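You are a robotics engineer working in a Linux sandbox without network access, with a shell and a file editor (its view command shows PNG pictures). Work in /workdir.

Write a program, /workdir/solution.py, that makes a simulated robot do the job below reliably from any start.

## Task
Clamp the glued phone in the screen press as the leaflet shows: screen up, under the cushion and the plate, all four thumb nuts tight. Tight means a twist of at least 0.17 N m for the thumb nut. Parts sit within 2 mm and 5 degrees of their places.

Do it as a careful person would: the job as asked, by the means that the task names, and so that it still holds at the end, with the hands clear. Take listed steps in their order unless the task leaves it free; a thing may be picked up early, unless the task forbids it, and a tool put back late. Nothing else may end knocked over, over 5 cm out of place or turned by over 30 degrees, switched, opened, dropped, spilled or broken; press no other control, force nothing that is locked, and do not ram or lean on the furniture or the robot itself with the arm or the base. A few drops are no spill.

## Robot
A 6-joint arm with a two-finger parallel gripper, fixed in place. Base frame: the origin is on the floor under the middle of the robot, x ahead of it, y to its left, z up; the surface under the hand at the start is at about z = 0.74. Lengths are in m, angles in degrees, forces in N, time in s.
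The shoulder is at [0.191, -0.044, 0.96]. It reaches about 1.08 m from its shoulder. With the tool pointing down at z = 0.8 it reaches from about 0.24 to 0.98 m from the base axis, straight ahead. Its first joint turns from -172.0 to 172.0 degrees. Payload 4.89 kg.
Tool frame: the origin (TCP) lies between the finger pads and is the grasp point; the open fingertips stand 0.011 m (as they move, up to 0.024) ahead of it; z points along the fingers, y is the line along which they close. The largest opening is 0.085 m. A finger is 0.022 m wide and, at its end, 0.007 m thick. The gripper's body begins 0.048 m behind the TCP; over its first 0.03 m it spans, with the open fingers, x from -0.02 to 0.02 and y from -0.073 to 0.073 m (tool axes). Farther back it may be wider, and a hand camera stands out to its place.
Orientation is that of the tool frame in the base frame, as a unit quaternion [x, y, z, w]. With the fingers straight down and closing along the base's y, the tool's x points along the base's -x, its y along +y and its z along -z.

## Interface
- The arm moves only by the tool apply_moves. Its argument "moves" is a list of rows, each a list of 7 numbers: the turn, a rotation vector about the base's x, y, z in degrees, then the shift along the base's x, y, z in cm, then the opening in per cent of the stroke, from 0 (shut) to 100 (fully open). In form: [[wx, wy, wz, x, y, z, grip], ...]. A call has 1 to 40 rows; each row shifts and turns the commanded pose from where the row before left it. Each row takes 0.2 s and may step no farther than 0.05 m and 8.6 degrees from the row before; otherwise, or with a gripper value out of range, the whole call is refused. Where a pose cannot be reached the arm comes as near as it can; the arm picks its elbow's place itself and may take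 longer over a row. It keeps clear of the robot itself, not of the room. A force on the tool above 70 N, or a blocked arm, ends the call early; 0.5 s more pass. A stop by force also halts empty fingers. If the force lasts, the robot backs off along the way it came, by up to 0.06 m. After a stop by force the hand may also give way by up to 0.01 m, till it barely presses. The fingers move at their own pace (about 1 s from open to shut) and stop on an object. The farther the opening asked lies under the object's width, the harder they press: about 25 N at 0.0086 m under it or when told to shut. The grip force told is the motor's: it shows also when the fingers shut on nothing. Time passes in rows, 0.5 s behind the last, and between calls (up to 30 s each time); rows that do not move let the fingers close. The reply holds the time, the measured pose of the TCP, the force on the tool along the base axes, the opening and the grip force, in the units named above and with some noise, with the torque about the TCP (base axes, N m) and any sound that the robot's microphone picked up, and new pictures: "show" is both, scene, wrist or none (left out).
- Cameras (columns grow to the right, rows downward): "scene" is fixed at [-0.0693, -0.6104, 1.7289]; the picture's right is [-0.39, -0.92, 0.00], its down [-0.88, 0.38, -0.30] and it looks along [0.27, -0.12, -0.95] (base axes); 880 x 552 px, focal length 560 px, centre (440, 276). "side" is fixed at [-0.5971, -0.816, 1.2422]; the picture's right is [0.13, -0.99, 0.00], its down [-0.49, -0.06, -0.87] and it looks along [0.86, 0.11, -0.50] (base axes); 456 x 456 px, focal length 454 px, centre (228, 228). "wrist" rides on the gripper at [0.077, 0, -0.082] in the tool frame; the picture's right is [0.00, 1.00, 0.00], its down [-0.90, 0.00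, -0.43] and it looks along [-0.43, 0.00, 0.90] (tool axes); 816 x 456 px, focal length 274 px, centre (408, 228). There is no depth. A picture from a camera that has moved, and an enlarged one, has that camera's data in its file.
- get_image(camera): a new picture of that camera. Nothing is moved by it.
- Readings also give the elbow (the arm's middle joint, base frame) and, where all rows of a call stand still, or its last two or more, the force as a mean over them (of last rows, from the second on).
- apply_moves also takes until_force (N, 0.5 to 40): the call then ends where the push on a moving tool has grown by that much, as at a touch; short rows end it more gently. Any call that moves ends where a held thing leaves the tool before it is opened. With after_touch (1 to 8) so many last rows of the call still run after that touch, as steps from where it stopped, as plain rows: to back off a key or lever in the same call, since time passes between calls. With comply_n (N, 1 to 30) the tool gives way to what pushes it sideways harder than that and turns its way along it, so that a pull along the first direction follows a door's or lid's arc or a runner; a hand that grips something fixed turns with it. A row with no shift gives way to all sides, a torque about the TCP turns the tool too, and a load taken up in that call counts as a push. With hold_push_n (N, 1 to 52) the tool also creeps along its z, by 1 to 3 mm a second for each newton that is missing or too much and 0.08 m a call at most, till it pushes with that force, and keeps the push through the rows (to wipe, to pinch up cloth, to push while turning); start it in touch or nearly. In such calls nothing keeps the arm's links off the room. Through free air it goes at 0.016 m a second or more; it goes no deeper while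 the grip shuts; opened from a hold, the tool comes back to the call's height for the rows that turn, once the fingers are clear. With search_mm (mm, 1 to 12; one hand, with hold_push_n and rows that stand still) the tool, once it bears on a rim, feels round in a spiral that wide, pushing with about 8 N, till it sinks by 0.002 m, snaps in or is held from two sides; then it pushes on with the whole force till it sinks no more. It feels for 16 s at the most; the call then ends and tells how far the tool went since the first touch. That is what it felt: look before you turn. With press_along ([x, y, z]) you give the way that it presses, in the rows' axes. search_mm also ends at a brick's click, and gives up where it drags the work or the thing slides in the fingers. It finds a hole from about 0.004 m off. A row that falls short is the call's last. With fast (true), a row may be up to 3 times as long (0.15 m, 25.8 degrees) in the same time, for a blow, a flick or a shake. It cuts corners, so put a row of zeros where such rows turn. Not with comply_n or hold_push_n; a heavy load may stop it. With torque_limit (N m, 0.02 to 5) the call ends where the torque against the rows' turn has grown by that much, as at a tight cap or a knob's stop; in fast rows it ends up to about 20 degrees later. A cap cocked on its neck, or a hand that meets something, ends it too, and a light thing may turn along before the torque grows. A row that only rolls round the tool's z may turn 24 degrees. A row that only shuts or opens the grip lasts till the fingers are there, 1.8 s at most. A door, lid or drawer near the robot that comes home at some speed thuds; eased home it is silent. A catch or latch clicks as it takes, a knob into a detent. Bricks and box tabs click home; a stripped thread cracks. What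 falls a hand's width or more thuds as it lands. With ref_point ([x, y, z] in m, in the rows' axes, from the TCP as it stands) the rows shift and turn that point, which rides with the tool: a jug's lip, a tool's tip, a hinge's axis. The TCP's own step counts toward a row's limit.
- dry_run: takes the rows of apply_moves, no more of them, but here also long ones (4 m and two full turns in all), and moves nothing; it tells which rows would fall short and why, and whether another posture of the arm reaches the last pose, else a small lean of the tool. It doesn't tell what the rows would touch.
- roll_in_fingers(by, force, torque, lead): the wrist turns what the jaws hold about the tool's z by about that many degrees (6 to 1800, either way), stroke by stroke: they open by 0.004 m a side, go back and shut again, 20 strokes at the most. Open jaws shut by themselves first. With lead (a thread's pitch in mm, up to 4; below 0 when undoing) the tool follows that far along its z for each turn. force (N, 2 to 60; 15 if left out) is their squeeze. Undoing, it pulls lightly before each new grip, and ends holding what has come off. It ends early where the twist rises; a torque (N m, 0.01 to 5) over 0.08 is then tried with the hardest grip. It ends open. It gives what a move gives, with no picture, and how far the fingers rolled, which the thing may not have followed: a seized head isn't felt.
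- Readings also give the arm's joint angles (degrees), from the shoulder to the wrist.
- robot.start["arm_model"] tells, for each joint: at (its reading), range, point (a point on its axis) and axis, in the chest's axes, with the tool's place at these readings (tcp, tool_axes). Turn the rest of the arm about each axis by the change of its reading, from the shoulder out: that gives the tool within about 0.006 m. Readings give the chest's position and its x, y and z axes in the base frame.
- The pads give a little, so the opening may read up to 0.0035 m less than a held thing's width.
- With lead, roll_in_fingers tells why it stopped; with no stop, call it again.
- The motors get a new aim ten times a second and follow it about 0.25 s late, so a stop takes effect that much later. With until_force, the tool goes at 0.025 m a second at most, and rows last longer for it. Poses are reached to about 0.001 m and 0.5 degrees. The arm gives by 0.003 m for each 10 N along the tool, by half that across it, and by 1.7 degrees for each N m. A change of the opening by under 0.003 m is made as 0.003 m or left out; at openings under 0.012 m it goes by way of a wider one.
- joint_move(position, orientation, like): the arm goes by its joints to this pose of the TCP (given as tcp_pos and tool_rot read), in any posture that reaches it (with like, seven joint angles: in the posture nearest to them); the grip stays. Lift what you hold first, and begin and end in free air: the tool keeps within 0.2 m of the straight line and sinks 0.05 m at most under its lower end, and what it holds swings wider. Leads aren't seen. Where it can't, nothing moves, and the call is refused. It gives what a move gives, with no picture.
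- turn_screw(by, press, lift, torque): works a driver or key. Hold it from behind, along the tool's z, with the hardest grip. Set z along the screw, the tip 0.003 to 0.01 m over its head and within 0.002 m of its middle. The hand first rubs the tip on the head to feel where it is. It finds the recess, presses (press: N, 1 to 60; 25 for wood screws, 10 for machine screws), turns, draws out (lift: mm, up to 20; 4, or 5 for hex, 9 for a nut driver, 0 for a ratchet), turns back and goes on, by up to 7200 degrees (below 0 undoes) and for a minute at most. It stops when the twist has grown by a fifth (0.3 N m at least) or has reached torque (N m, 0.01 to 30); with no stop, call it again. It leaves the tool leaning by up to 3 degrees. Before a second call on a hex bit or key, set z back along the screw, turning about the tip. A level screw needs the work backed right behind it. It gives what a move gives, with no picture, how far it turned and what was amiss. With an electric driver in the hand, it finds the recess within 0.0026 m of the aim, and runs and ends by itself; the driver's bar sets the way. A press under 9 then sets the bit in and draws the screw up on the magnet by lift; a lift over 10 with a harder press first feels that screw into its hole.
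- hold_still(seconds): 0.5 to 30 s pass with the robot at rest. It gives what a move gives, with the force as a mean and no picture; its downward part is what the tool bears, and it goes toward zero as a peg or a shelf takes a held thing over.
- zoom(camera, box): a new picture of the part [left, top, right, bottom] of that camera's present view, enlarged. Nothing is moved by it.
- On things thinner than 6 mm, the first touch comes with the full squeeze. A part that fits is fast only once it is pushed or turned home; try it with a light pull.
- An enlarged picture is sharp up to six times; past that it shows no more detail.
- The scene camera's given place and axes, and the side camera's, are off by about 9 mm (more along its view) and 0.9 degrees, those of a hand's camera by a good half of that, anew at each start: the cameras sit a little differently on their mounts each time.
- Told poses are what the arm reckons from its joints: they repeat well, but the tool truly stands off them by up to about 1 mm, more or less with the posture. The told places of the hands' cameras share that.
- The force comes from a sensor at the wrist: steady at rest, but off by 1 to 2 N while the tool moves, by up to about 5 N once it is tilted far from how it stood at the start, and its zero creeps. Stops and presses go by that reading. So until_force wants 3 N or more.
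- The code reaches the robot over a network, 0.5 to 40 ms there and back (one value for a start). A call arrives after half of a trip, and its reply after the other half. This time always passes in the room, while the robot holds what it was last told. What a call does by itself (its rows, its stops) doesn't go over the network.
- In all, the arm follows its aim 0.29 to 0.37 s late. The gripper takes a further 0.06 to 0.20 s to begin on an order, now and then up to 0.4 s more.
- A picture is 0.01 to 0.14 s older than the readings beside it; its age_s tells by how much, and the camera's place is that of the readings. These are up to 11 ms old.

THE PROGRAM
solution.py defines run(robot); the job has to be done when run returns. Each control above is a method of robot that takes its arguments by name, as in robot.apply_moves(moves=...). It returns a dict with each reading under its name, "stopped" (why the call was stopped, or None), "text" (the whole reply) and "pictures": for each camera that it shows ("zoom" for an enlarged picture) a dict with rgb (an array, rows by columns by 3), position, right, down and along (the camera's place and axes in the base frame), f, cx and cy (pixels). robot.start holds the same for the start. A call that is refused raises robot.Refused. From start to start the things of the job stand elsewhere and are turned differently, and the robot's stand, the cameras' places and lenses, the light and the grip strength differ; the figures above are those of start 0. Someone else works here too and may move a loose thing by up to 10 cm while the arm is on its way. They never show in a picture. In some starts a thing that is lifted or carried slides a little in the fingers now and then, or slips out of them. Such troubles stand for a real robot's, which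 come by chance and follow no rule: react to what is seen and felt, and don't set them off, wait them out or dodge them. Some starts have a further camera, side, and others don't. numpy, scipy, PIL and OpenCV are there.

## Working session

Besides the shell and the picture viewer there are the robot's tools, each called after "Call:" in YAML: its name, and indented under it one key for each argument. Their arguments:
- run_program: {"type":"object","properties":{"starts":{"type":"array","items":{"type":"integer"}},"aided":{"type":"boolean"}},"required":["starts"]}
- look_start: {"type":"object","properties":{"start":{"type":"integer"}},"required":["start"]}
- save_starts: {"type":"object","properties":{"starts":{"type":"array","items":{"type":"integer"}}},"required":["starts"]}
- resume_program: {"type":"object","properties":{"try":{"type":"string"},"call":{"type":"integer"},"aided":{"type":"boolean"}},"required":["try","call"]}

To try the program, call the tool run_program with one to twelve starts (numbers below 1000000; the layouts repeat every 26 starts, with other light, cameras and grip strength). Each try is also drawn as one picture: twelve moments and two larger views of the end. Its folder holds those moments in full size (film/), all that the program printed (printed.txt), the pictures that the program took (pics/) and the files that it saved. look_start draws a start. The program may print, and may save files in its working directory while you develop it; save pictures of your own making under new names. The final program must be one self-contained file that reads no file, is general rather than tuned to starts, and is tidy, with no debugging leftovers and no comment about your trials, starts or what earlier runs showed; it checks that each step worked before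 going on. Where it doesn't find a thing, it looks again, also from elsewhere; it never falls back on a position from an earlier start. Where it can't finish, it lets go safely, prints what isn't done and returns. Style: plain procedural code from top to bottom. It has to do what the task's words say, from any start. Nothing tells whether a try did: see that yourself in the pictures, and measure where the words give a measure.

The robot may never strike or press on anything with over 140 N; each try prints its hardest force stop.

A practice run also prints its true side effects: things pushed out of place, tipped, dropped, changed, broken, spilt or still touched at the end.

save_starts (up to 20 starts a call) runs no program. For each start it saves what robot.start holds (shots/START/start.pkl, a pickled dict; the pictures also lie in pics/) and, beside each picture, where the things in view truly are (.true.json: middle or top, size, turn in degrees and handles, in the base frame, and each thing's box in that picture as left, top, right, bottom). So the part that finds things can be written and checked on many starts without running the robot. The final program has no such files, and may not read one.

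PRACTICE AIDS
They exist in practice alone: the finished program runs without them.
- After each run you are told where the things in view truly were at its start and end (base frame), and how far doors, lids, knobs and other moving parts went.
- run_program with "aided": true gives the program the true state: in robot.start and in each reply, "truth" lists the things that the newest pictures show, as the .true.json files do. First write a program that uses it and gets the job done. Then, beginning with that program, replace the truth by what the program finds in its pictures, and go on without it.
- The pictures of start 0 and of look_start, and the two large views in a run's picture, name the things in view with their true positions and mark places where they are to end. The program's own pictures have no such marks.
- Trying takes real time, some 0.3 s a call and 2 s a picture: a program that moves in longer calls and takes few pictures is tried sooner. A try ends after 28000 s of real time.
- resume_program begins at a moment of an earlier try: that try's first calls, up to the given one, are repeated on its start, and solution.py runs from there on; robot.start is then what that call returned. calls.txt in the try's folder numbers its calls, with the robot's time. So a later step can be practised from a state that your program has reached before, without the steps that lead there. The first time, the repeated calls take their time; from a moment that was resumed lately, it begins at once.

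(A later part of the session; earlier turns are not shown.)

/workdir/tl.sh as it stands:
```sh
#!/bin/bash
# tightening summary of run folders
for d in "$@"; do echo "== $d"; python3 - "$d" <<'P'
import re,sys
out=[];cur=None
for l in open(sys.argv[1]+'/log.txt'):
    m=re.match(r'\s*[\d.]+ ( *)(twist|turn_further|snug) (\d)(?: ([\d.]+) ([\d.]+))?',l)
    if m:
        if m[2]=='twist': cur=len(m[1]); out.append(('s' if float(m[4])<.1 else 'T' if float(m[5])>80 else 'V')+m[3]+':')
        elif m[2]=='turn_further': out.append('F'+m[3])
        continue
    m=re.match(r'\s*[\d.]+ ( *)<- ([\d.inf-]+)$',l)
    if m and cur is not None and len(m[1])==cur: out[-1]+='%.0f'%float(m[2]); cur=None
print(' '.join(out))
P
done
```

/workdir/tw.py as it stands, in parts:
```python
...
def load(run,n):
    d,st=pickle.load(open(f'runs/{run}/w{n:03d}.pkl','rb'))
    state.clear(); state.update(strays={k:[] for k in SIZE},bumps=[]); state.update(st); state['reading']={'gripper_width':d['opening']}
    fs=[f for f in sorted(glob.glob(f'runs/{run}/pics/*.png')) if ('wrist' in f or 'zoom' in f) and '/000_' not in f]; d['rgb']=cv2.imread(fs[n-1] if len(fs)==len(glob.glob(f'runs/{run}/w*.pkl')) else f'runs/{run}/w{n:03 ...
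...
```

Call:
run_program:
  starts: [57,59,62,66,68,72,73,77,52,53,56,63]

```text
start 57: the program ran to its end; ended at 1040 s after 543 calls; force stops 0; side effects: none; picture: runs/028_start57/film.png
truly, at the start (base frame, m): press base middle [0.648, -0.489, 0.767], turned -24.0 degrees; glued phone middle [0.56, -0.72, 0.745], turned -77.0 degrees; press cushion middle [0.7, -0.658, 0.744], turned -180.0 degrees; press plate middle [0.561, -0.277, 0.756], turned 15.0 degrees; thumb nut middle [0.661, -0.14, 0.747], turned -95.0 degrees; thumb nut middle [0.606, -0.167, 0.747], turned -165.0 degrees; thumb nut middle [0.463, -0.523, 0.747], turned 87.0 degrees; thumb nut middle [0.827, -0.288, 0.747], turned -63.0 degrees
truly, at the end (base frame, m): press base middle [0.648, -0.489, 0.767], turned -24.0 degrees; glued phone middle [0.648, -0.489, 0.762], turned 156.0 degrees; press cushion middle [0.648, -0.489, 0.771], turned 156.0 degrees; press plate middle [0.648, -0.49, 0.792], turned -24.0 degrees; thumb nut middle [0.564, -0.5, 0.791], turned 93.0 degrees; thumb nut middle [0.731, -0.478, 0.791], turned 55.0 degrees; thumb nut middle [0.696, -0.558, 0.791], turned -47.0 degrees; thumb nut middle [0.6, -0.419, 0.791], turned 162.0 degrees; leaflet middle [0.937, -0.6, 0.873], turned -86.0 degrees
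Mishap: the cushion slipped out of the fingers.
Mishap: the nut slipped out of the fingers.
The phone is clamped and all four nuts are tight.
sim 1040s real 1735s pics 84

start 59: the program ran to its end; ended at 919 s after 481 calls; force stops 0; side effects: none; picture: runs/028_start59/film.png
truly, at the start (base frame, m): press base middle [0.611, -0.456, 0.767], turned -171.0 degrees; glued phone middle [0.429, -0.667, 0.745], turned -2.0 degrees; press cushion middle [0.666, -0.624, 0.744], turned -93.0 degrees; press plate middle [0.593, -0.231, 0.756], turned 31.0 degrees; thumb nut middle [0.846, -0.172, 0.747], turned 178.0 degrees; thumb nut middle [0.763, -0.395, 0.747], turned 168.0 degrees; thumb nut middle [0.731, -0.145, 0.747], turned -63.0 degrees; thumb nut middle [0.44, -0.446, 0.747], turned 57.0 degrees
truly, at the end (base frame, m): press base middle [0.611, -0.456, 0.767], turned -171.0 degrees; glued phone middle [0.611, -0.456, 0.762], turned 9.0 degrees; press cushion middle [0.611, -0.456, 0.771], turned -171.0 degrees; press plate middle [0.611, -0.456, 0.792], turned 9.0 degrees; thumb nut middle [0.675, -0.401, 0.791], turned 155.0 degrees; thumb nut middle [0.689, -0.488, 0.791], turned -141.0 degrees; thumb nut middle [0.547, -0.511, 0.791], turned 113.0 degrees; thumb nut middle [0.533, -0.424, 0.791], turned -108.0 degrees; leaflet middle [0.919, -0.485, 0.873], turned -84.0 degrees; new keypad middle [0.578, -0.04, 0.757], turned -90.0 degrees; small parts mat middle [0.62, -0.04, 0.746], turned -90.0 degrees; new screen middle [0.662, -0.04, 0.756], turned -90.0 degrees
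The phone is clamped and all four nuts are tight.
sim 919s real 1648s pics 69

start 62: the program ran to its end; ended at 1467 s after 760 calls; force stops 0; side effects: none; picture: runs/028_start62/film.png
truly, at the start (base frame, m): press base middle [0.818, -0.01, 0.767], turned -4.0 degrees; glued phone middle [0.539, -0.056, 0.745], turned -38.0 degrees; press cushion middle [0.876, -0.241, 0.744], turned 18.0 degrees; press plate middle [1.064, -0.018, 0.756], turned 19.0 degrees; thumb nut middle [0.792, -0.141, 0.747], turned -123.0 degrees; thumb nut middle [1.041, -0.178, 0.747], turned 170.0 degrees; thumb nut middle [0.87, -0.115, 0.747], turned -74.0 degrees; thumb nut middle [0.69, -0.075, 0.747], turned 101.0 degrees
truly, at the end (base frame, m): press base middle [0.817, -0.009, 0.767], turned -4.0 degrees; glued phone middle [0.817, -0.009, 0.762], turned 175.0 degrees; press cushion middle [0.818, -0.009, 0.771], turned -5.0 degrees; press plate middle [0.818, -0.008, 0.792], turned 176.0 degrees; thumb nut middle [0.886, -0.058, 0.791], turned -43.0 degrees; thumb nut middle [0.742, -0.048, 0.791], turned -174.0 degrees; thumb nut middle [0.892, 0.029, 0.791], turned -33.0 degrees; thumb nut middle [0.749, 0.04, 0.791], turned 179.0 degrees
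Mishap: the cushion is no longer where it was seen.
Mishap: the nut slipped out of the fingers.
Giving up: the twist on a nut stays too low.
Not done: nuts tightened.
sim 1467s real 2976s pics 106

start 66: the program ran to its end; ended at 984 s after 537 calls; force stops 0; side effects: none; picture: runs/028_start66/film.png
truly, at the start (base frame, m): press base middle [0.473, 0.399, 0.767], turned 7.0 degrees; glued phone middle [0.448, 0.176, 0.745], turned -22.0 degrees; press cushion middle [0.606, 0.216, 0.744], turned -57.0 degrees; press plate middle [0.421, 0.63, 0.756], turned 170.0 degrees; thumb nut middle [0.588, 0.645, 0.747], turned 143.0 degrees; thumb nut middle [0.724, 0.316, 0.747], turned 72.0 degrees; thumb nut middle [0.639, 0.512, 0.747], turned -89.0 degrees; thumb nut middle [0.65, 0.365, 0.747], turned 9.0 degrees; leaflet middle [0.92, 0.346, 0.873], turned -100.0 degrees
truly, at the end (base frame, m): press base middle [0.472, 0.398, 0.767], turned 7.0 degrees; glued phone middle [0.472, 0.398, 0.762], turned 6.0 degrees; press cushion middle [0.472, 0.398, 0.771], turned 7.0 degrees; press plate middle [0.473, 0.399, 0.792], turned -173.0 degrees; thumb nut middle [0.539, 0.451, 0.791], turned -151.0 degrees; thumb nut middle [0.406, 0.346, 0.791], turned -167.0 degrees; thumb nut middle [0.549, 0.363, 0.791], turned 12.0 degrees; thumb nut middle [0.396, 0.434, 0.791], turned 123.0 degrees
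Mishap: the phone doesn't lie right in the press.
Mishap: the nut is no longer where it was seen.
Mishap: the nut slipped out of the fingers.
The phone is clamped and all four nuts are tight.
sim 984s real 1649s pics 84

start 68: the program ran to its end; ended at 1024 s after 532 calls; force stops 0; side effects: none; picture: runs/028_start68/film.png
truly, at the start (base frame, m): press base middle [0.405, -0.568, 0.767], turned 85.0 degrees; glued phone middle [0.751, -0.563, 0.745], turned -90.0 degrees; press cushion middle [0.591, -0.767, 0.744], turned 125.0 degrees; press plate middle [0.65, -0.363, 0.756], turned 61.0 degrees; thumb nut middle [0.574, -0.532, 0.747], turned 141.0 degrees; thumb nut middle [0.802, -0.448, 0.747], turned -126.0 degrees; thumb nut middle [0.508, -0.506, 0.747], turned -47.0 degrees; thumb nut middle [0.789, -0.325, 0.747], turned 87.0 degrees; new keypad middle [0.578, -0.04, 0.757], turned -90.0 degrees; small parts mat middle [0.62, -0.04, 0.746], turned -90.0 degrees; new screen middle [0.662, -0.04, 0.756], turned -90.0 degrees
truly, at the end (base frame, m): press base middle [0.404, -0.569, 0.767], turned 84.0 degrees; glued phone middle [0.403, -0.568, 0.762], turned -96.0 degrees; press cushion middle [0.403, -0.569, 0.771], turned -96.0 degrees; press plate middle [0.404, -0.568, 0.792], turned 84.0 degrees; thumb nut middle [0.44, -0.645, 0.791], turned -126.0 degrees; thumb nut middle [0.367, -0.492, 0.791], turned -103.0 degrees; thumb nut middle [0.352, -0.635, 0.791], turned 30.0 degrees; thumb nut middle [0.455, -0.502, 0.791], turned 153.0 degrees
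The phone is clamped and all four nuts are tight.
sim 1024s real 1872s pics 72

start 72: the program ran to its end; ended at 929 s after 493 calls; force stops 0; side effects: none; picture: runs/028_start72/film.png
truly, at the start (base frame, m): press base middle [0.587, -0.527, 0.767], turned 179.0 degrees; glued phone middle [0.531, -0.728, 0.745], turned 153.0 degrees; press cushion middle [0.752, -0.687, 0.744], turned 46.0 degrees; press plate middle [0.469, -0.179, 0.756], turned -19.0 degrees; thumb nut middle [0.586, -0.302, 0.747], turned -118.0 degrees; thumb nut middle [0.759, -0.195, 0.747], turned 101.0 degrees; thumb nut middle [0.433, -0.351, 0.747], turned -40.0 degrees; thumb nut middle [0.738, -0.531, 0.747], turned 121.0 degrees
truly, at the end (base frame, m): press base middle [0.586, -0.525, 0.767], turned 180.0 degrees; glued phone middle [0.587, -0.526, 0.762], turned 180.0 degrees; press cushion middle [0.587, -0.526, 0.771], turned 0.0 degrees; press plate middle [0.587, -0.525, 0.792], turned 0.0 degrees; thumb nut middle [0.514, -0.481, 0.791], turned 62.0 degrees; thumb nut middle [0.658, -0.57, 0.791], turned -100.0 degrees; thumb nut middle [0.658, -0.482, 0.791], turned -37.0 degrees; thumb nut middle [0.514, -0.569, 0.791], turned -23.0 degrees; leaflet middle [0.907, -0.383, 0.873], turned -90.0 degrees
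The phone is clamped and all four nuts are tight.
sim 929s real 1676s pics 69

start 73: the program ran to its end; ended at 986 s after 503 calls; force stops 0; side effects: none; picture: runs/028_start73/film.png
truly, at the start (base frame, m): press base middle [0.573, -0.744, 0.767], turned 52.0 degrees; glued phone middle [0.793, -0.592, 0.745], turned -101.0 degrees; press cushion middle [0.527, -0.503, 0.744], turned -31.0 degrees; press plate middle [0.759, -0.325, 0.756], turned -168.0 degrees; thumb nut middle [0.607, -0.395, 0.747], turned 157.0 degrees; thumb nut middle [0.834, -0.152, 0.747], turned 54.0 degrees; thumb nut middle [0.864, -0.2, 0.747], turned 85.0 degrees; thumb nut middle [0.696, -0.17, 0.747], turned 157.0 degrees; new keypad middle [0.678, -0.04, 0.757], turned -90.0 degrees; small parts mat middle [0.72, -0.04, 0.746], turned -90.0 degrees; new screen middle [0.762, -0.04, 0.756], turned -90.0 degrees; worn keypad middle [0.694, 0.12, 0.77], turned -90.0 degrees; front shell middle [0.72, 0.12, 0.77], turned -90.0 degrees; cracked screen middle [0.746, 0.12, 0.769], turned -90.0 degrees
truly, at the end (base frame, m): press base middle [0.524, -0.683, 0.767], turned 68.0 degrees; glued phone middle [0.524, -0.683, 0.762], turned -112.0 degrees; press cushion middle [0.524, -0.684, 0.771], turned -112.0 degrees; press plate middle [0.524, -0.684, 0.792], turned -112.0 degrees; thumb nut middle [0.456, -0.734, 0.791], turned -91.0 degrees; thumb nut middle [0.591, -0.633, 0.791], turned 126.0 degrees; thumb nut middle [0.538, -0.766, 0.791], turned 166.0 degrees; thumb nut middle [0.51, -0.6, 0.791], turned -128.0 degrees
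The phone is clamped and all four nuts are tight.
sim 986s real 1739s pics 71

start 77: the program ran to its end; ended at 922 s after 495 calls; force stops 0; side effects: none; picture: runs/028_start77/film.png
truly, at the start (base frame, m): press base middle [0.614, 0.392, 0.767], turned -90.0 degrees; glued phone middle [0.457, 0.188, 0.745], turned 161.0 degrees; press cushion middle [0.692, 0.211, 0.744], turned -45.0 degrees; press plate middle [0.53, 0.65, 0.756], turned -128.0 degrees; thumb nut middle [0.724, 0.573, 0.747], turned -138.0 degrees; thumb nut middle [0.729, 0.347, 0.747], turned -33.0 degrees; thumb nut middle [0.477, 0.498, 0.747], turned -93.0 degrees; thumb nut middle [0.668, 0.57, 0.747], turned -133.0 degrees
truly, at the end (base frame, m): press base middle [0.612, 0.392, 0.767], turned -90.0 degrees; glued phone middle [0.612, 0.391, 0.762], turned 90.0 degrees; press cushion middle [0.612, 0.392, 0.771], turned -90.0 degrees; press plate middle [0.613, 0.392, 0.792], turned -90.0 degrees; thumb nut middle [0.568, 0.464, 0.791], turned -93.0 degrees; thumb nut middle [0.656, 0.32, 0.791], turned -177.0 degrees; thumb nut middle [0.568, 0.32, 0.791], turned 72.0 degrees; thumb nut middle [0.656, 0.464, 0.791], turned 73.0 degrees; leaflet middle [0.937, 0.335, 0.873], turned -85.0 degrees
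Mishap: the plate is no longer where it was seen.
The phone is clamped and all four nuts are tight.
sim 922s real 1588s pics 71

start 52: the program ran to its end; ended at 17 s after 5 calls; force stops 0; side effects: none; picture: runs/028_start52/film.png
truly, at the start (base frame, m): press base middle [0.237, -0.769, 0.767], turned 128.0 degrees; glued phone middle [-0.11, -0.728, 0.745], turned -29.0 degrees; press cushion middle [0.06, -0.854, 0.744], turned 14.0 degrees; press plate middle [0.345, -0.649, 0.756], turned 150.0 degrees; thumb nut middle [0.515, -0.644, 0.747], turned -112.0 degrees; thumb nut middle [0.378, -0.523, 0.747], turned -102.0 degrees; thumb nut middle [0.195, -0.878, 0.747], turned 98.0 degrees; thumb nut middle [0.071, -0.646, 0.747], turned 103.0 degrees
truly, at the end (base frame, m): press base middle [0.237, -0.769, 0.767], turned 128.0 degrees; glued phone middle [-0.11, -0.728, 0.745], turned -29.0 degrees; press cushion middle [0.06, -0.854, 0.744], turned 14.0 degrees; press plate middle [0.345, -0.649, 0.756], turned 150.0 degrees; thumb nut middle [0.515, -0.644, 0.747], turned -112.0 degrees; thumb nut middle [0.378, -0.523, 0.747], turned -102.0 degrees; thumb nut middle [0.195, -0.878, 0.747], turned 98.0 degrees; thumb nut middle [0.071, -0.646, 0.747], turned 103.0 degrees; new keypad middle [0.451, -0.437, 0.757], turned -135.0 degrees; small parts mat middle [0.481, -0.466, 0.746], turned -135.0 degrees
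Giving up: it found no way there; nothing moved.
Not done: phone, cushion, plate, nuts put on, nuts tightened.
sim 17s real 41s pics 0

start 53: the program ran to its end; ended at 1036 s after 552 calls; force stops 0; side effects: none; picture: runs/028_start53/film.png
truly, at the start (base frame, m): press base middle [0.111, -0.688, 0.767], turned 65.0 degrees; glued phone middle [-0.06, -0.835, 0.745], turned -102.0 degrees; press cushion middle [0.095, -0.94, 0.744], turned -154.0 degrees; press plate middle [0.221, -0.475, 0.756], turned 173.0 degrees; thumb nut middle [0.181, -0.821, 0.747], turned 16.0 degrees; thumb nut middle [0.341, -0.713, 0.747], turned -130.0 degrees; thumb nut middle [0.27, -0.819, 0.747], turned 62.0 degrees; thumb nut middle [0.312, -0.852, 0.747], turned 48.0 degrees
truly, at the end (base frame, m): press base middle [0.111, -0.688, 0.767], turned 65.0 degrees; glued phone middle [0.111, -0.688, 0.762], turned -115.0 degrees; press cushion middle [0.111, -0.688, 0.771], turned -115.0 degrees; press plate middle [0.111, -0.687, 0.792], turned -115.0 degrees; thumb nut middle [0.101, -0.604, 0.791], turned 126.0 degrees; thumb nut middle [0.04, -0.734, 0.791], turned -31.0 degrees; thumb nut middle [0.181, -0.641, 0.791], turned 90.0 degrees; thumb nut middle [0.12, -0.771, 0.791], turned 110.0 degrees
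The phone is clamped and all four nuts are tight.
sim 1036s real 1789s pics 75

start 56: the program ran to its end; ended at 1148 s after 627 calls; force stops 0; side effects: none; picture: runs/028_start56/film.png
truly, at the start (base frame, m): press base middle [0.683, 0.057, 0.767], turned -142.0 degrees; glued phone middle [0.83, 0.263, 0.745], turned -105.0 degrees; press cushion middle [1.004, -0.04, 0.744], turned 175.0 degrees; press plate middle [0.59, 0.271, 0.756], turned -149.0 degrees; thumb nut middle [0.717, 0.562, 0.747], turned 152.0 degrees; thumb nut middle [0.884, 0.127, 0.747], turned 96.0 degrees; thumb nut middle [0.709, 0.391, 0.747], turned 174.0 degrees; thumb nut middle [0.919, 0.026, 0.747], turned -132.0 degrees
truly, at the end (base frame, m): press base middle [0.681, 0.059, 0.767], turned -143.0 degrees; glued phone middle [0.68, 0.059, 0.762], turned -143.0 degrees; press cushion middle [0.681, 0.059, 0.771], turned -143.0 degrees; press plate middle [0.681, 0.059, 0.792], turned -142.0 degrees; thumb nut middle [0.764, 0.068, 0.791], turned 117.0 degrees; thumb nut middle [0.597, 0.05, 0.791], turned -71.0 degrees; thumb nut middle [0.65, -0.02, 0.791], turned -24.0 degrees; thumb nut middle [0.711, 0.137, 0.791], turned -91.0 degrees
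Mishap: the nut slipped out of the fingers.
The phone is clamped and all four nuts are tight.
sim 1148s real 2131s pics 89

start 63: the program ran to its end; ended at 1294 s after 705 calls; force stops 0; side effects: none; picture: runs/028_start63/film.png
truly, at the start (base frame, m): press base middle [0.767, 0.134, 0.767], turned -155.0 degrees; glued phone middle [0.533, 0.25, 0.745], turned -174.0 degrees; press cushion middle [0.602, 0.051, 0.744], turned -96.0 degrees; press plate middle [1.047, 0.264, 0.756], turned -123.0 degrees; thumb nut middle [0.931, -0.104, 0.747], turned -160.0 degrees; thumb nut middle [0.686, 0.01, 0.747], turned 148.0 degrees; thumb nut middle [0.846, -0.089, 0.747], turned 72.0 degrees; thumb nut middle [1.085, 0.059, 0.747], turned -60.0 degrees; frame glue carton middle [0.39, -0.275, 0.78], turned 174.0 degrees; leaflet middle [0.742, -0.247, 0.873], turned 179.0 degrees
truly, at the end (base frame, m): press base middle [0.766, 0.135, 0.767], turned -155.0 degrees; glued phone middle [0.766, 0.135, 0.762], turned -155.0 degrees; press cushion middle [0.766, 0.135, 0.771], turned -155.0 degrees; press plate middle [0.767, 0.135, 0.792], turned -155.0 degrees; thumb nut middle [0.683, 0.145, 0.791], turned -35.0 degrees; thumb nut middle [0.719, 0.065, 0.791], turned -12.0 degrees; thumb nut middle [0.813, 0.205, 0.791], turned -105.0 degrees; thumb nut middle [0.85, 0.125, 0.791], turned 148.0 degrees; leaflet middle [0.742, -0.247, 0.873], turned 179.0 degrees
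The phone is clamped and all four nuts are tight.
sim 1294s real 2348s pics 93
```

```bash
cd /workdir; cat runs/028_start52/log.txt runs/028_start52/calls.txt; ./tl.sh runs/028_start*; for s in 57 59 62 66 68 72 73 77 53 56 63; do echo $s $(grep -c . runs/028_start$s/log.txt); done | tr '\n' ' '; python3 - <<'E'
import pickle
for s in (0,26):
    st=pickle.load(open(f'shots/{s}/start.pkl','rb')); print(s,st['joint angles'],st['tcp_pos'],st['chest position'])
E
```

```text
    0.0  survey
    0.0    sightings pic base [0.312, -0.8077, 0.74] 0.5 -> [[0.9946 (0.2620,-0.7557,0.7400 y130.0 t0.0)]]
    0.0    sightings pic phone [0.312, -0.8077, 0.74] 0.5 -> []
    0.0    sightings pic cushion [0.312, -0.8077, 0.74] 0.5 -> [[0.9313 (0.0890,-0.8417,0.7400 y15.0 t0.0)]]
    0.0    sightings pic plate [0.312, -0.8077, 0.74] 0.5 -> [[0.9948 (0.3680,-0.6377,0.7400 y150.0 t0.0)] [0.5312 (0.3260,-0.7637,0.7400 y130.0 t0.0)] [0.509 (0.5270,-0.4847,0.7400 y0.0 t0.0)] [0.4971 (0.2300,-0.6767,0.7400 y35.0 t0.0)] [0.4919 (0.6260,-0.3977,0.7400 y150.0 t0.0)]]
    0.0    sightings pic nut [0.312, -0.8077, 0.74] 0.5 -> [[0.9658 (0.5375,-0.6302,0.7400 y0.0 t0.0)] [0.9616 (0.3965,-0.5102,0.7400 y0.0 t0.0)] [0.961 (0.2225,-0.8672,0.7400 y0.0 t0.0)] [0.9565 (0.0965,-0.6392,0.7400 y0.0 t0.0)] [0.503 (0.1715,-1.2512,0.7400 y0.0 t0.0)] [0.4754 (0.2165,-1.3052,0.7400 y0.0 t0.0)]]
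    0.0    swing_to -90.68
    0.0      !! swing_to Refused('it found no way there; nothing moved')
    0.0    !! survey Refused('it found no way there; nothing moved')
    0.0  make_safe
   13.2  withdraw
   15.3    go (0.0978,-0.5576,0.8450 y-168.9 t0.0) miss [ 0.1  0.5 -0.2] 0.18 2.1s j7 -111 cl 0.033
   17.1    go (0.0979,-0.5571,0.9400 y-168.9 t0.0) miss [-0.2  0.1  0.6] 0.18 1.8s j7 -111 cl 0.049
1 0.1 s get_image
2 13.2 s apply_moves
3 15.3 s apply_moves
4 17.1 s apply_moves
== runs/028_start52

== runs/028_start53
s0:279 s1:188 s2:231 s3:235 T0:2 T1:66 T2:inf T3:3 T0:6 T1:15 T2:4 T3:3 F0 F1 F2 F3 F0 F1 F2 F3 V0:6 V1:14 V2:13 V3:0 F1 F2 V0:0 V1:1 V2:0 V3:0
== runs/028_start56
s0:261 s1:167 s2:183 s3:252 T0:2 T1:22 T2:75 T3:3 T0:10 T1:58 T2:5 T3:1 F0 F1 F2 F3 F0 F1 F2 F3 V0:7 V1:10 V2:14 V3:0 F1 F2 V0:0 V1:0 V2:0 V3:22 F3 V0:0 V1:0 V2:1 V3:1
== runs/028_start57
s0:286 s1:85 s2:167 s3:290 T0:2 T1:inf T2:67 T3:10 T0:25 T1:inf T2:12 T3:2 F0 F1 F2 F3 F0 F1 F2 F3 V0:1 V1:1 V2:1 V3:1
== runs/028_start59
s0:278 s1:209 s2:224 s3:254 T0:2 T1:49 T2:33 T3:8 T0:1 T1:12 T2:4 T3:11 F0 F1 F2 F3 F0 F1 F2 F3 V0:5 V1:1 V2:1 V3:-0
== runs/028_start62
s0:inf s0:19 s1:17 s2:135 s3:290 T0:2 T1:inf T2:inf T3:4 T0:2 T1:inf T2:27 T3:47 F0 F1 F2 F3 F0 F1 F2 F3 V0:inf V1:52 V2:57 V3:inf F0 F1 F2 F3 V0:18 V1:60 V2:31 V3:20 F0 F1 F2 F3 V0:inf V1:inf V2:29 V3:28 F0 F1 F2 F3 V0:16 V1:inf V2:33 V3:24
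== runs/028_start63
s0:inf s0:1 s1:163 s2:200 s3:260 T0:1 T1:85 T2:inf T3:8 T0:4 T1:24 T2:29 T3:2 F0 F1 F2 F3 F0 F1 F2 F3 V0:11 V1:19 V2:1 V3:inf F0 F1 F3 V0:1 V1:26 V2:20 V3:12 F1 F2 F3 V0:21 V1:21 V2:1 V3:0 F0 F1 V0:1 V1:6 V2:0 V3:2
== runs/028_start66
s0:280 s1:152 s2:227 s3:253 T0:1 T1:inf T2:37 T3:27 T0:1 T1:12 T2:24 T3:2 F0 F1 F2 F3 F0 F1 F2 F3 V0:0 V1:7 V2:1 V3:0
== runs/028_start68
s0:290 s1:173 s2:229 s3:240 T0:11 T1:79 T2:inf T3:25 T0:41 T1:10 T2:6 T3:4 F0 F1 F2 F3 F0 F1 F2 F3 V0:1 V1:10 V2:5 V3:0 F1 V0:0 V1:0 V2:1 V3:0
== runs/028_start72
s0:284 s1:162 s2:179 s3:267 T0:11 T1:inf T2:85 T3:8 T0:6 T1:24 T2:5 T3:9 F0 F1 F2 F3 F0 F1 F2 F3 V0:1 V1:0 V2:0 V3:0
== runs/028_start73
s0:278 s1:100 s2:179 s3:248 T0:2 T1:inf T2:inf T3:7 T0:1 T1:71 T2:4 T3:4 F0 F1 F2 F3 F0 F1 F2 F3 V0:1 V1:1 V2:0 V3:6
== runs/028_start77
s0:281 s1:215 s2:221 s3:274 T0:6 T1:40 T2:35 T3:9 T0:1 T1:11 T2:5 T3:3 F0 F1 F2 F3 F0 F1 F2 F3 V0:0 V1:0 V2:0 V3:0
57 711 59 606 62 961 66 915 68 608 72 548 73 569 77 716 53 615 56 759 63 829 0 [-108.7, -7.0, 0.0, 117.8, 110.8, 90.1, -108.7] [0.0533, -0.4357, 1.0005] [0.0001, -0.0001, 0.96]
26 [-85.9, -2.7, 0.0, 105.9, 103.2, 90.0, -86.0] [0.2266, -0.4507, 1.0523] [0.0001, 0.0, 0.9601]
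```

Call:
save_starts:
  starts: [52,78,104,130,156,182,208,234,260,286]

```text
shots/52: start.pkl, pics/000_scene.true.json, pics/000_wrist.true.json, pics/000_side.true.json
shots/78: start.pkl, pics/000_scene.true.json, pics/000_wrist.true.json, pics/000_side.true.json
shots/104: start.pkl, pics/000_scene.true.json, pics/000_wrist.true.json, pics/000_side.true.json
shots/130: start.pkl, pics/000_scene.true.json, pics/000_wrist.true.json, pics/000_side.true.json
shots/156: start.pkl, pics/000_scene.true.json, pics/000_wrist.true.json, pics/000_side.true.json
shots/182: start.pkl, pics/000_scene.true.json, pics/000_wrist.true.json, pics/000_side.true.json
shots/208: start.pkl, pics/000_scene.true.json, pics/000_wrist.true.json, pics/000_side.true.json
shots/234: start.pkl, pics/000_scene.true.json, pics/000_wrist.true.json, pics/000_side.true.json
shots/260: start.pkl, pics/000_scene.true.json, pics/000_wrist.true.json, pics/000_side.true.json
shots/286: start.pkl, pics/000_scene.true.json, pics/000_wrist.true.json, pics/000_side.true.json
```

```bash
cd /workdir && python3 - <<'E'
import pickle,glob,os
for s in sorted(int(os.path.basename(d)) for d in glob.glob('shots/*')):
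    st=pickle.load(open(f'shots/{s}/start.pkl','rb')); print(s,s%26,st['joint angles'],st['tcp_pos'])
print(st['arm_model'])
E
```

```text
0 0 [-108.7, -7.0, 0.0, 117.8, 110.8, 90.1, -108.7] [0.0533, -0.4357, 1.0005]
1 1 [74.2, -91.8, 0.0, 81.0, -10.5, 90.3, 74.2] [-0.1752, -0.3459, 1.0908]
2 2 [-53.1, -1.0, 0.0, 107.1, 106.0, 90.0, -52.9] [0.449, -0.2943, 1.0343]
3 3 [-106.4, -7.5, 0.0, 110.8, 103.4, 89.9, -106.4] [0.0683, -0.4472, 1.0497]
4 4 [-34.8, -10.2, 0.0, 112.2, 102.0, 90.0, -34.7] [0.4719, -0.1227, 1.0549]
5 5 [-54.7, 12.7, 0.0, 92.1, 104.7, 90.0, -54.6] [0.4997, -0.3897, 1.032]
6 6 [-88.3, -9.1, 0.0, 120.7, 111.5, 89.8, -88.2] [0.2063, -0.3932, 0.9939]
7 7 [2.1, 8.6, 0.0, 101.7, 110.2, 90.1, 2.1] [0.5853, 0.153, 1.0021]
8 8 [75.6, -91.8, 0.0, 81.3, -10.4, 90.0, 75.6] [-0.1686, -0.3497, 1.0906]
9 9 [-39.4, -1.0, 0.0, 102.9, 101.9, 90.0, -39.3] [0.5126, -0.1984, 1.0622]
10 10 [-56.9, -0.7, 0.0, 104.0, 103.3, 90.1, -56.9] [0.4318, -0.3259, 1.0523]
11 11 [5.1, 9.0, 0.0, 89.1, 98.2, 90.0, 5.0] [0.601, 0.1823, 1.082]
12 12 [-63.6, -2.2, 0.0, 113.3, 111.2, 90.0, -63.7] [0.3797, -0.3433, 1.0014]
13 13 [-77.0, 17.3, 0.0, 91.9, 109.2, 90.1, -77.0] [0.3248, -0.551, 0.9946]
14 14 [52.7, 17.4, 0.0, 93.6, 111.0, 90.0, 52.7] [0.3127, 0.5529, 0.9832]
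15 15 [53.0, 2.2, 0.0, 96.1, 98.3, 90.0, 53.0] [0.2566, 0.4835, 1.0862]
16 16 [-36.6, 12.8, 0.0, 93.8, 106.6, 90.0, -36.6] [0.5975, -0.2319, 1.0207]
17 17 [-91.6, -1.0, 0.0, 106.0, 105.0, 90.0, -91.6] [0.1809, -0.4747, 1.0416]
18 18 [62.7, 5.7, 0.0, 105.8, 111.5, 90.0, 62.7] [0.1736, 0.5118, 0.9974]
19 19 [-30.6, -11.6, 0.0, 111.0, 99.5, 90.0, -30.6] [0.4741, -0.0892, 1.0699]
20 20 [-91.6, -8.2, 0.0, 116.7, 108.5, 90.0, -91.5] [0.1829, -0.4144, 1.0143]
21 21 [-28.5, 3.4, 0.0, 100.3, 103.7, 90.0, -28.5] [0.5688, -0.1234, 1.0495]
22 22 [-94.4, 7.8, 0.0, 96.6, 104.3, 90.0, -94.3] [0.1524, -0.5458, 1.0419]
23 23 [-67.0, 4.9, 0.0, 108.4, 113.4, 90.0, -67.1] [0.3768, -0.4047, 0.9863]
24 24 [-83.0, -12.7, 0.0, 114.2, 101.5, 90.0, -82.9] [0.2406, -0.3712, 1.0542]
25 25 [-18.0, 0.4, 0.0, 99.3, 99.6, 89.9, -18.0] [0.5668, -0.0236, 1.077]
26 0 [-85.9, -2.7, 0.0, 105.9, 103.2, 90.0, -86.0] [0.2266, -0.4507, 1.0523]
27 1 [79.7, -91.8, 0.0, 81.9, -9.7, 90.0, 79.8] [-0.1416, -0.3613, 1.091]
28 2 [-27.1, 6.7, 0.0, 93.5, 100.2, 90.0, -27.1] [0.5974, -0.1249, 1.0703]
29 3 [-21.8, -5.1, 0.0, 114.1, 109.1, 90.0, -21.8] [0.5121, -0.0367, 1.0141]
30 4 [-35.9, -14.5, 0.0, 121.7, 107.1, 90.0, -35.9] [0.4361, -0.1073, 1.0135]
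31 5 [-19.4, 5.6, 0.0, 96.2, 101.8, 90.0, -19.4] [0.5998, -0.0481, 1.0603]
32 6 [-58.3, 13.0, 0.0, 92.0, 105.0, 90.1, -58.4] [0.4755, -0.4187, 1.0313]
33 7 [-41.9, -12.4, 0.0, 115.5, 103.1, 90.0, -41.9] [0.4403, -0.1609, 1.0444]
34 8 [78.6, -91.7, 0.0, 81.8, -9.8, 90.0, 78.6] [-0.1482, -0.358, 1.0916]
35 9 [8.6, 0.5, 0.0, 101.6, 102.1, 90.0, 8.6] [0.5215, 0.205, 1.0613]
36 10 [22.2, -2.9, 0.0, 107.1, 104.2, 90.0, 22.3] [0.4337, 0.2976, 1.0458]
37 11 [35.9, 6.3, 0.0, 96.3, 102.7, 90.0, 35.9] [0.4103, 0.4191, 1.0548]
38 12 [6.8, 4.3, 0.0, 108.4, 112.8, 89.9, 6.9] [0.5344, 0.1917, 0.9903]
39 13 [-82.9, -4.7, 0.0, 103.1, 98.4, 90.0, -82.9] [0.2493, -0.4329, 1.0846]
52 0 [-111.0, 8.6, 0.0, 96.4, 105.0, 89.9, -111.0] [-0.0091, -0.5546, 1.0361]
78 0 [-103.9, -4.7, 0.0, 107.6, 103.0, 90.0, -103.8] [0.0833, -0.4667, 1.0536]
104 0 [-113.2, 8.9, 0.0, 92.1, 100.9, 90.0, -113.2] [-0.0336, -0.5587, 1.0638]
130 0 [-66.2, 6.2, 0.0, 103.9, 110.0, 90.0, -66.3] [0.3901, -0.416, 1.0062]
156 0 [-116.8, 42.7, 0.0, 49.8, 92.5, 90.1, -116.8] [-0.1715, -0.7566, 1.0137]
182 0 [82.1, -91.9, 0.0, 82.5, -9.4, 90.0, 82.1] [-0.1263, -0.3668, 1.0905]
208 0 [-113.5, 42.5, 0.0, 54.2, 96.7, 90.0, -113.5] [-0.1262, -0.766, 0.9858]
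234 0 [-117.2, 42.7, 0.0, 48.4, 91.1, 90.0, -117.2] [-0.1775, -0.7553, 1.0228]
260 0 [-70.3, 4.8, 0.0, 104.1, 108.8, 89.9, -70.4] [0.3573, -0.4314, 1.0144]
286 0 [-42.8, 13.6, 0.0, 98.7, 112.3, 90.0, -42.8] [0.5637, -0.284, 0.982]
{'at': [-42.83, 13.63, 0.0, 98.73, 112.31, 90.0, -42.84], 'range': [[-170.0, 170.0], [-95.0, 112.0], [0.0, 0.0], [2.0, 164.0], [-66.0, 273.0], [-170.0, 170.0], [-175.0, 175.0]], 'point': [[0.06, 0.0, 0.0], [0.1538, 0.1012, 0.0], [0.1538, 0.1012, 0.0], [0.1382, -0.0629, 0.413], [0.4041, -0.3094, 0.2639], [0.4904, -0.2162, 0.2639], [0.5637, -0.2842, 0.1639]], 'axis': [[0.0, 0.0, 1.0], [0.6798, 0.7334, 0.0], [0.0, 0.0, 0.0], [0.6798, 0.7334, 0.0], [-0.6798, -0.7334, 0.0], [-0.7334, 0.6798, 0.0008], [-0.0005, 0.0006, -1.0]], 'slides': [False, False, False, False, False, False, False], 'tcp': [0.5636, -0.2841, 0.0218], 'tool_axes': [[-1.0, -0.0003, 0.0005], [-0.0003, 1.0, 0.0006], [-0.0005, 0.0006, -1.0]]}
```

```bash
cd /workdir && wc -l src/*.py && cat mk.sh && cat src/p1.py
```

```text
   56 src/dev.py
  297 src/p1.py
  407 src/p2.py
  334 src/p3.py
  573 src/p4.py
 1667 total
#!/bin/sh
cd /workdir
cat src/p1.py src/p2.py src/p3.py src/p4.py > solution.py
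[ "$1" = dev ] && cat src/dev.py >> solution.py
[ -n "$2" ] && cat "$2" >> solution.py
python3 -m py_compile solution.py && wc -l solution.py
"""Clamp the glued phone in the screen press.

Phone, cushion and plate go into the press in the leaflet's order. The four
thumb nuts are then run down their studs and tightened crosswise.

Lengths are in metres and angles in degrees. A pose is a pair (position, axes);
a part's position is the middle of its underside, its x axis its long side.
"""
import cv2
import numpy as np
from scipy.ndimage import gaussian_filter1d, map_coordinates
from scipy.spatial.transform import Rotation

# ------------------------------------------------------------------ the parts

UP = np.array([0.0, 0.0, 1.0])
STUDS = [(0.0724, 0.0442), (-0.0724, -0.0442), (0.0724, -0.0442), (-0.0724, 0.0442)]
STUD_TOP = 0.053
PITCH = 0.001
FLAT = 30.0                 # a nut's rim has twelve flats
# Half length, half width and height.
SIZE = {"base": (0.09, 0.056, 0.053), "phone": (0.068, 0.0295, 0.010),
        "cushion": (0.068, 0.0295, 0.009), "plate": (0.086, 0.056, 0.032),
        "nut": (0.0125, 0.0125, 0.015)}
# Height of each part's underside over the bench, once it is in the press.
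SEAT = {"phone": 0.0168, "cushion": 0.0268, "plate": 0.0358, "nut": 0.0438}
NUT_ON_TIP = 0.0495
RIM = 0.010                 # from the end of a nut's collar to the middle of its rim
# Width between the pads, and the fingertips' height over the part's underside.
GRIP_WIDTH = {"phone": 0.059, "cushion": 0.058, "plate": 0.018, "nut": 0.025}
GRIP_HEIGHT = {"phone": 0.0012, "cushion": 0.0012, "plate": 0.011, "nut": 0.0035}
# The leaflets stand on boards that lean backwards.
BOARD_LENGTH, BOARD_LEAN = 0.306, 30.0
WALL = 0.17                 # the wall runs at least so far behind the boards' feet

SNUG, TIGHT = 0.07, 0.18    # N m; the job asks for 0.17 at least

# ------------------------------------------------------------------ the robot

STROKE = 0.0853
UPPER_ARM, FOREARM, WRIST_SIDE, WRIST_LINK, HAND = 0.425, 0.392, 0.134, 0.1, 0.242
ROLL_LIMIT = 160.0          # working range of the last joint
TRAVEL = 0.105              # the TCP's height over the bench between places
TIPPING_LEAN = 60           # how far the fingers lean to take a nut that has fallen over
MAST = (-0.075, -0.174)     # the camera mast on the robot's stand
TUCKED = [-10.0, 0.0, 100.0, 90.0, 90.0]    # joints 2 to 6 with the hand drawn in and high

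state = {}


class Mishap(Exception):
    """A step didn't work."""


# ------------------------------------------------------------------- geometry

def direction(angle):
    return np.array([np.cos(np.radians(angle)), np.sin(np.radians(angle)), 0.0])


def bearing(vector):
    return np.degrees(np.arctan2(vector[1], vector[0]))


def wrap(angle):
    return (angle + 180.0) % 360.0 - 180.0


def turned(vector):
    """The matrix of a rotation vector in degrees."""
    return Rotation.from_rotvec(vector, degrees=True).as_matrix()


def rotation_between(start, end):
    return Rotation.from_matrix(end @ start.T).as_rotvec(degrees=True)


def tipping(start, end):
    """The smallest rotation vector that takes one unit vector to another."""
    axis = np.cross(start, end)
    size = np.linalg.norm(axis)
    return axis / max(size, 1e-9) * np.degrees(np.arctan2(size, start @ end))


def tilt_of(pose):
    return np.degrees(np.arccos(np.clip(pose[1][2, 2], -1, 1)))


def on_rim(pose):
    return 45 < tilt_of(pose) < 135


def compose(outer, inner):
    return outer[0] + outer[1] @ inner[0], outer[1] @ inner[1]


def invert(pose):
    return -pose[1].T @ pose[0], pose[1].T


def shifted(pose, shift):
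    return pose[0] + shift, pose[1]


def nudged(pose, change):
    """The pose moved in its own axes by three lengths and three angles (radians)."""
    return compose(pose, (change[:3], Rotation.from_rotvec(change[3:6]).as_matrix()))


def at_height(point, height):
    return np.array([point[0], point[1], state["bench"] + height])


def lying(point, yaw, height=0.0):
    return at_height(point, height), turned(UP * yaw)


def rim_height(tilt):
    return np.interp(tilt, [0, 90, 180], [RIM, SIZE["nut"][0], SIZE["nut"][2] - RIM])


def tipped(pose, tilt):
    """A nut's pose after it is tipped back from this one: onto its rim at 90, onto its top at 180."""
    axes = pose[1] @ turned([0.0, -tilt, 0.0])
    return pose[0] + rim_height(tilt) * UP - RIM * axes[:, 2], axes


def apart(a, b):
    """Distance seen from above."""
    return np.hypot(a[0] - b[0], a[1] - b[1])


def tool_axes(heading, lean=0.0):
    """Fingers down, the camera's side towards heading; lean tips the fingers that way."""
    x = direction(heading)
    return np.stack([x, np.cross(-UP, x), -UP], 1) @ turned([0.0, lean, 0.0])


def finger_length(opening):
    """How far the fingertips stand ahead of the TCP."""
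    return np.interp(opening, [0.025, 0.0384, 0.0584, 0.0724, STROKE],
                     [0.0241, 0.0228, 0.0197, 0.0158, 0.0109])


def corners(kind, pose):
    x, y, z = SIZE[kind]
    return [pose[0] + pose[1] @ [i * x, j * y, k * z] for i in (-1, 1) for j in (-1, 1) for k in (0, 1)]


def tool_pose():
    return np.array(state["reading"]["tcp_pos"]), Rotation.from_quat(state["reading"]["tool_rot"]).as_matrix()


def joints():
    return np.array(state["reading"]["joint angles"])


def height_of(pose):
    return pose[0][2] - state["bench"]


def lift_of(kind, pose):
    """How far over the bench the part's lowest corner is."""
    return min(corner[2] for corner in corners(kind, pose)) - state["bench"]


def yaw_of(pose):
    return bearing(pose[1][:, 0])


def stud_place(index, height=0.0):
    return compose(state["base"], (np.array([*STUDS[index], height]), np.eye(3)))[0]


# -------------------------------------------------------- reach and clearance

def arm_for(pose):
    """First joint, last joint, stretch (shoulder to wrist) and balls that cover the arm; the last five, the gripper."""
    position, axes = pose
    hub = state["hub"]
    wrist = position - HAND * axes[:, 2]
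    swing = bearing(wrist - hub) - np.degrees(np.arcsin(min(1.0, WRIST_SIDE / apart(wrist, hub))))
    side = direction(swing + 90)
    link = np.cross(axes[:, 2], side)
    link /= np.linalg.norm(link)
    roll = np.degrees(np.arctan2(link @ axes[:, 1], -link @ axes[:, 0]))
    forearm_end = wrist - WRIST_LINK * link - WRIST_SIDE * side
    span = forearm_end - hub
    stretch = np.linalg.norm(span)
    along = min(UPPER_ARM, (stretch ** 2 + UPPER_ARM ** 2 - FOREARM ** 2) / (2 * stretch))
    elbow = hub + (along * span + np.sqrt(UPPER_ARM ** 2 - along ** 2) * np.cross(span, side)) / stretch
    balls = [(wrist, 0.062), (wrist - WRIST_LINK * link, 0.062), (forearm_end, 0.062), (elbow, 0.07)]
    balls += [(forearm_end + share * (elbow - forearm_end), 0.05) for share in (0.15, 0.3, 0.45, 0.6, 0.8)]
    for x, y, z, radius in ((0.077, 0, -0.082, 0.022), (0, 0, -0.16, 0.048), (0, 0, -0.09, 0.055),
                            (0, 0.055, -0.045, 0.022), (0, -0.055, -0.045, 0.022), (0, 0, 0, 0.02)):
        balls.append((position + axes @ [x, y, z], radius))
    return swing, roll, stretch, balls


def board_distance(points):
    """Distance of points from the nearest leaflet board or the wall; what is under a board counts as in it."""
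    nearest = np.full(len(points), 1.0)
    for foot, _, _, facing in state["boards"][:1]:
        nearest = (points - foot) @ facing + WALL
    for foot, along, length, facing in state["boards"]:
        slope = UP * np.cos(np.radians(BOARD_LEAN)) - facing * np.sin(np.radians(BOARD_LEAN))
        normal = facing * np.cos(np.radians(BOARD_LEAN)) + UP * np.sin(np.radians(BOARD_LEAN))
        u, v, w = ((points - foot) @ axis for axis in (along, slope, normal))
        outside = [u - np.clip(u, 0, length), v - np.clip(v, 0, BOARD_LENGTH), np.maximum(w, 0)]
        nearest = np.minimum(nearest, np.linalg.norm(outside, axis=0))
    return nearest


def clearance(pose):
    """The room that the arm and what it holds have from the boards, the wall, the mast and the bench."""
    balls = arm_for(pose)[3]
    low = min(centre[2] - radius for centre, radius in balls[:-5]) - state["bench"] - 0.02
    if state["held"]:
        kind, grip = state["held"]
        balls += [(corner, 0.0) for corner in corners(kind, compose(pose, grip))]
    centres, radii = map(np.array, zip(*balls))
    return min(low, np.min(np.minimum(board_distance(centres), apart(centres.T, MAST) - 0.007) - radii))


def leeway(pose):
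    """The clearance, or what is left of the arm's reach if that is less."""
    return min(clearance(pose), 0.82 - arm_for(pose)[2])


def workable(pose):
    _, roll, stretch, _ = arm_for(pose)
    return abs(roll) < 171 and 0.2 < stretch < 0.808 and clearance(pose) > 0.012


def hand_points(pose, opening):
    """Points on the fingers, their knuckles, the gripper's body and the camera."""
    z, across, along, side = (part.ravel() for part in np.meshgrid(
        np.arange(finger_length(opening), -0.11, -0.008), [0, 0.5, 1], [-1, 0, 1], [-1, 1]))
    x = along * np.interp(z, [-0.08, -0.048, -0.015], [0.045, 0.02, 0.012])
    y = opening / 2 + across * np.interp(z, [-0.05, -0.02, 0.0, 0.024], [0.045, 0.026, 0.016, 0.008])
    camera = np.mgrid[0.06:0.101:0.01, -0.02:0.021:0.01, -0.1:-0.059:0.02].reshape(3, -1).T
    return pose[0] + np.vstack([np.stack([x, side * np.minimum(y, 0.073), z], 1), camera]) @ pose[1].T


def in_press(points):
    """Which points lie in the press as it is now built up, or very near it."""
    x, y, z = np.abs((points - state["base"][0]) @ state["base"][1]).T
    body, from_stud = (x < 0.094) & (y < 0.06), np.hypot(x - STUDS[0][0], y - STUDS[0][1])
    if "plate" not in state["done"]:
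        return body & (z < 0.034) | (from_stud < 0.009) & (z < 0.056)
    return body & (z < 0.045) | ((from_stud < 0.018) | (x < 0.033) & (y < 0.014)) & (z < 0.07)


def above(pose):
    return at_height(pose[0], TRAVEL), pose[1]


def approachable(pose):
    return workable(above(pose)) and workable(pose)


def with_roll(point, roll):
    """The upright tool pose at a point that has the last joint at this angle."""
    return point, tool_axes(arm_for((point, tool_axes(0)))[0] + 180 - roll)


def inward(point):
    """The level direction to where the arm works at ease: half stretched, and away from boards and mast."""
    easy = state["hub"] + 0.55 * direction(max(bearing(state["middle"] - state["hub"]), -70))
    return direction(bearing(easy + sum(0.08 * board[3] for board in state["boards"][:1]) - point))


def drawn_in(point, roll):
    """The upright pose with this roll that is nearest to the point and workable."""
    for back in np.arange(0, 0.4, 0.01):
        pose = with_roll(point + back * inward(point), roll)
        if workable(pose):
            return pose
    raise Mishap("a place is out of reach")


def effort(pose):
    """A cost for choosing among poses: little roll from here, much room from the boards."""
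    roll = abs(arm_for(pose)[1] - joints()[6])
    return roll / 360 + 40 * max(0.0, 0.04 - clearance(pose))


def pose_at(angles):
    """The tool's pose for these joint angles."""
    model, chest = state["robot"].start["arm_model"], state["chest"]
    pose = np.array(model["tcp"]), Rotation.from_matrix(np.array(model["tool_axes"]).T).as_matrix()
    for angle, at, point, axis in reversed(list(zip(angles, model["at"], model["point"], model["axis"]))):
        turn = turned(np.array(axis) * (angle - at))
        pose = compose((point - turn @ point, turn), pose)
    return compose(chest, pose)
```

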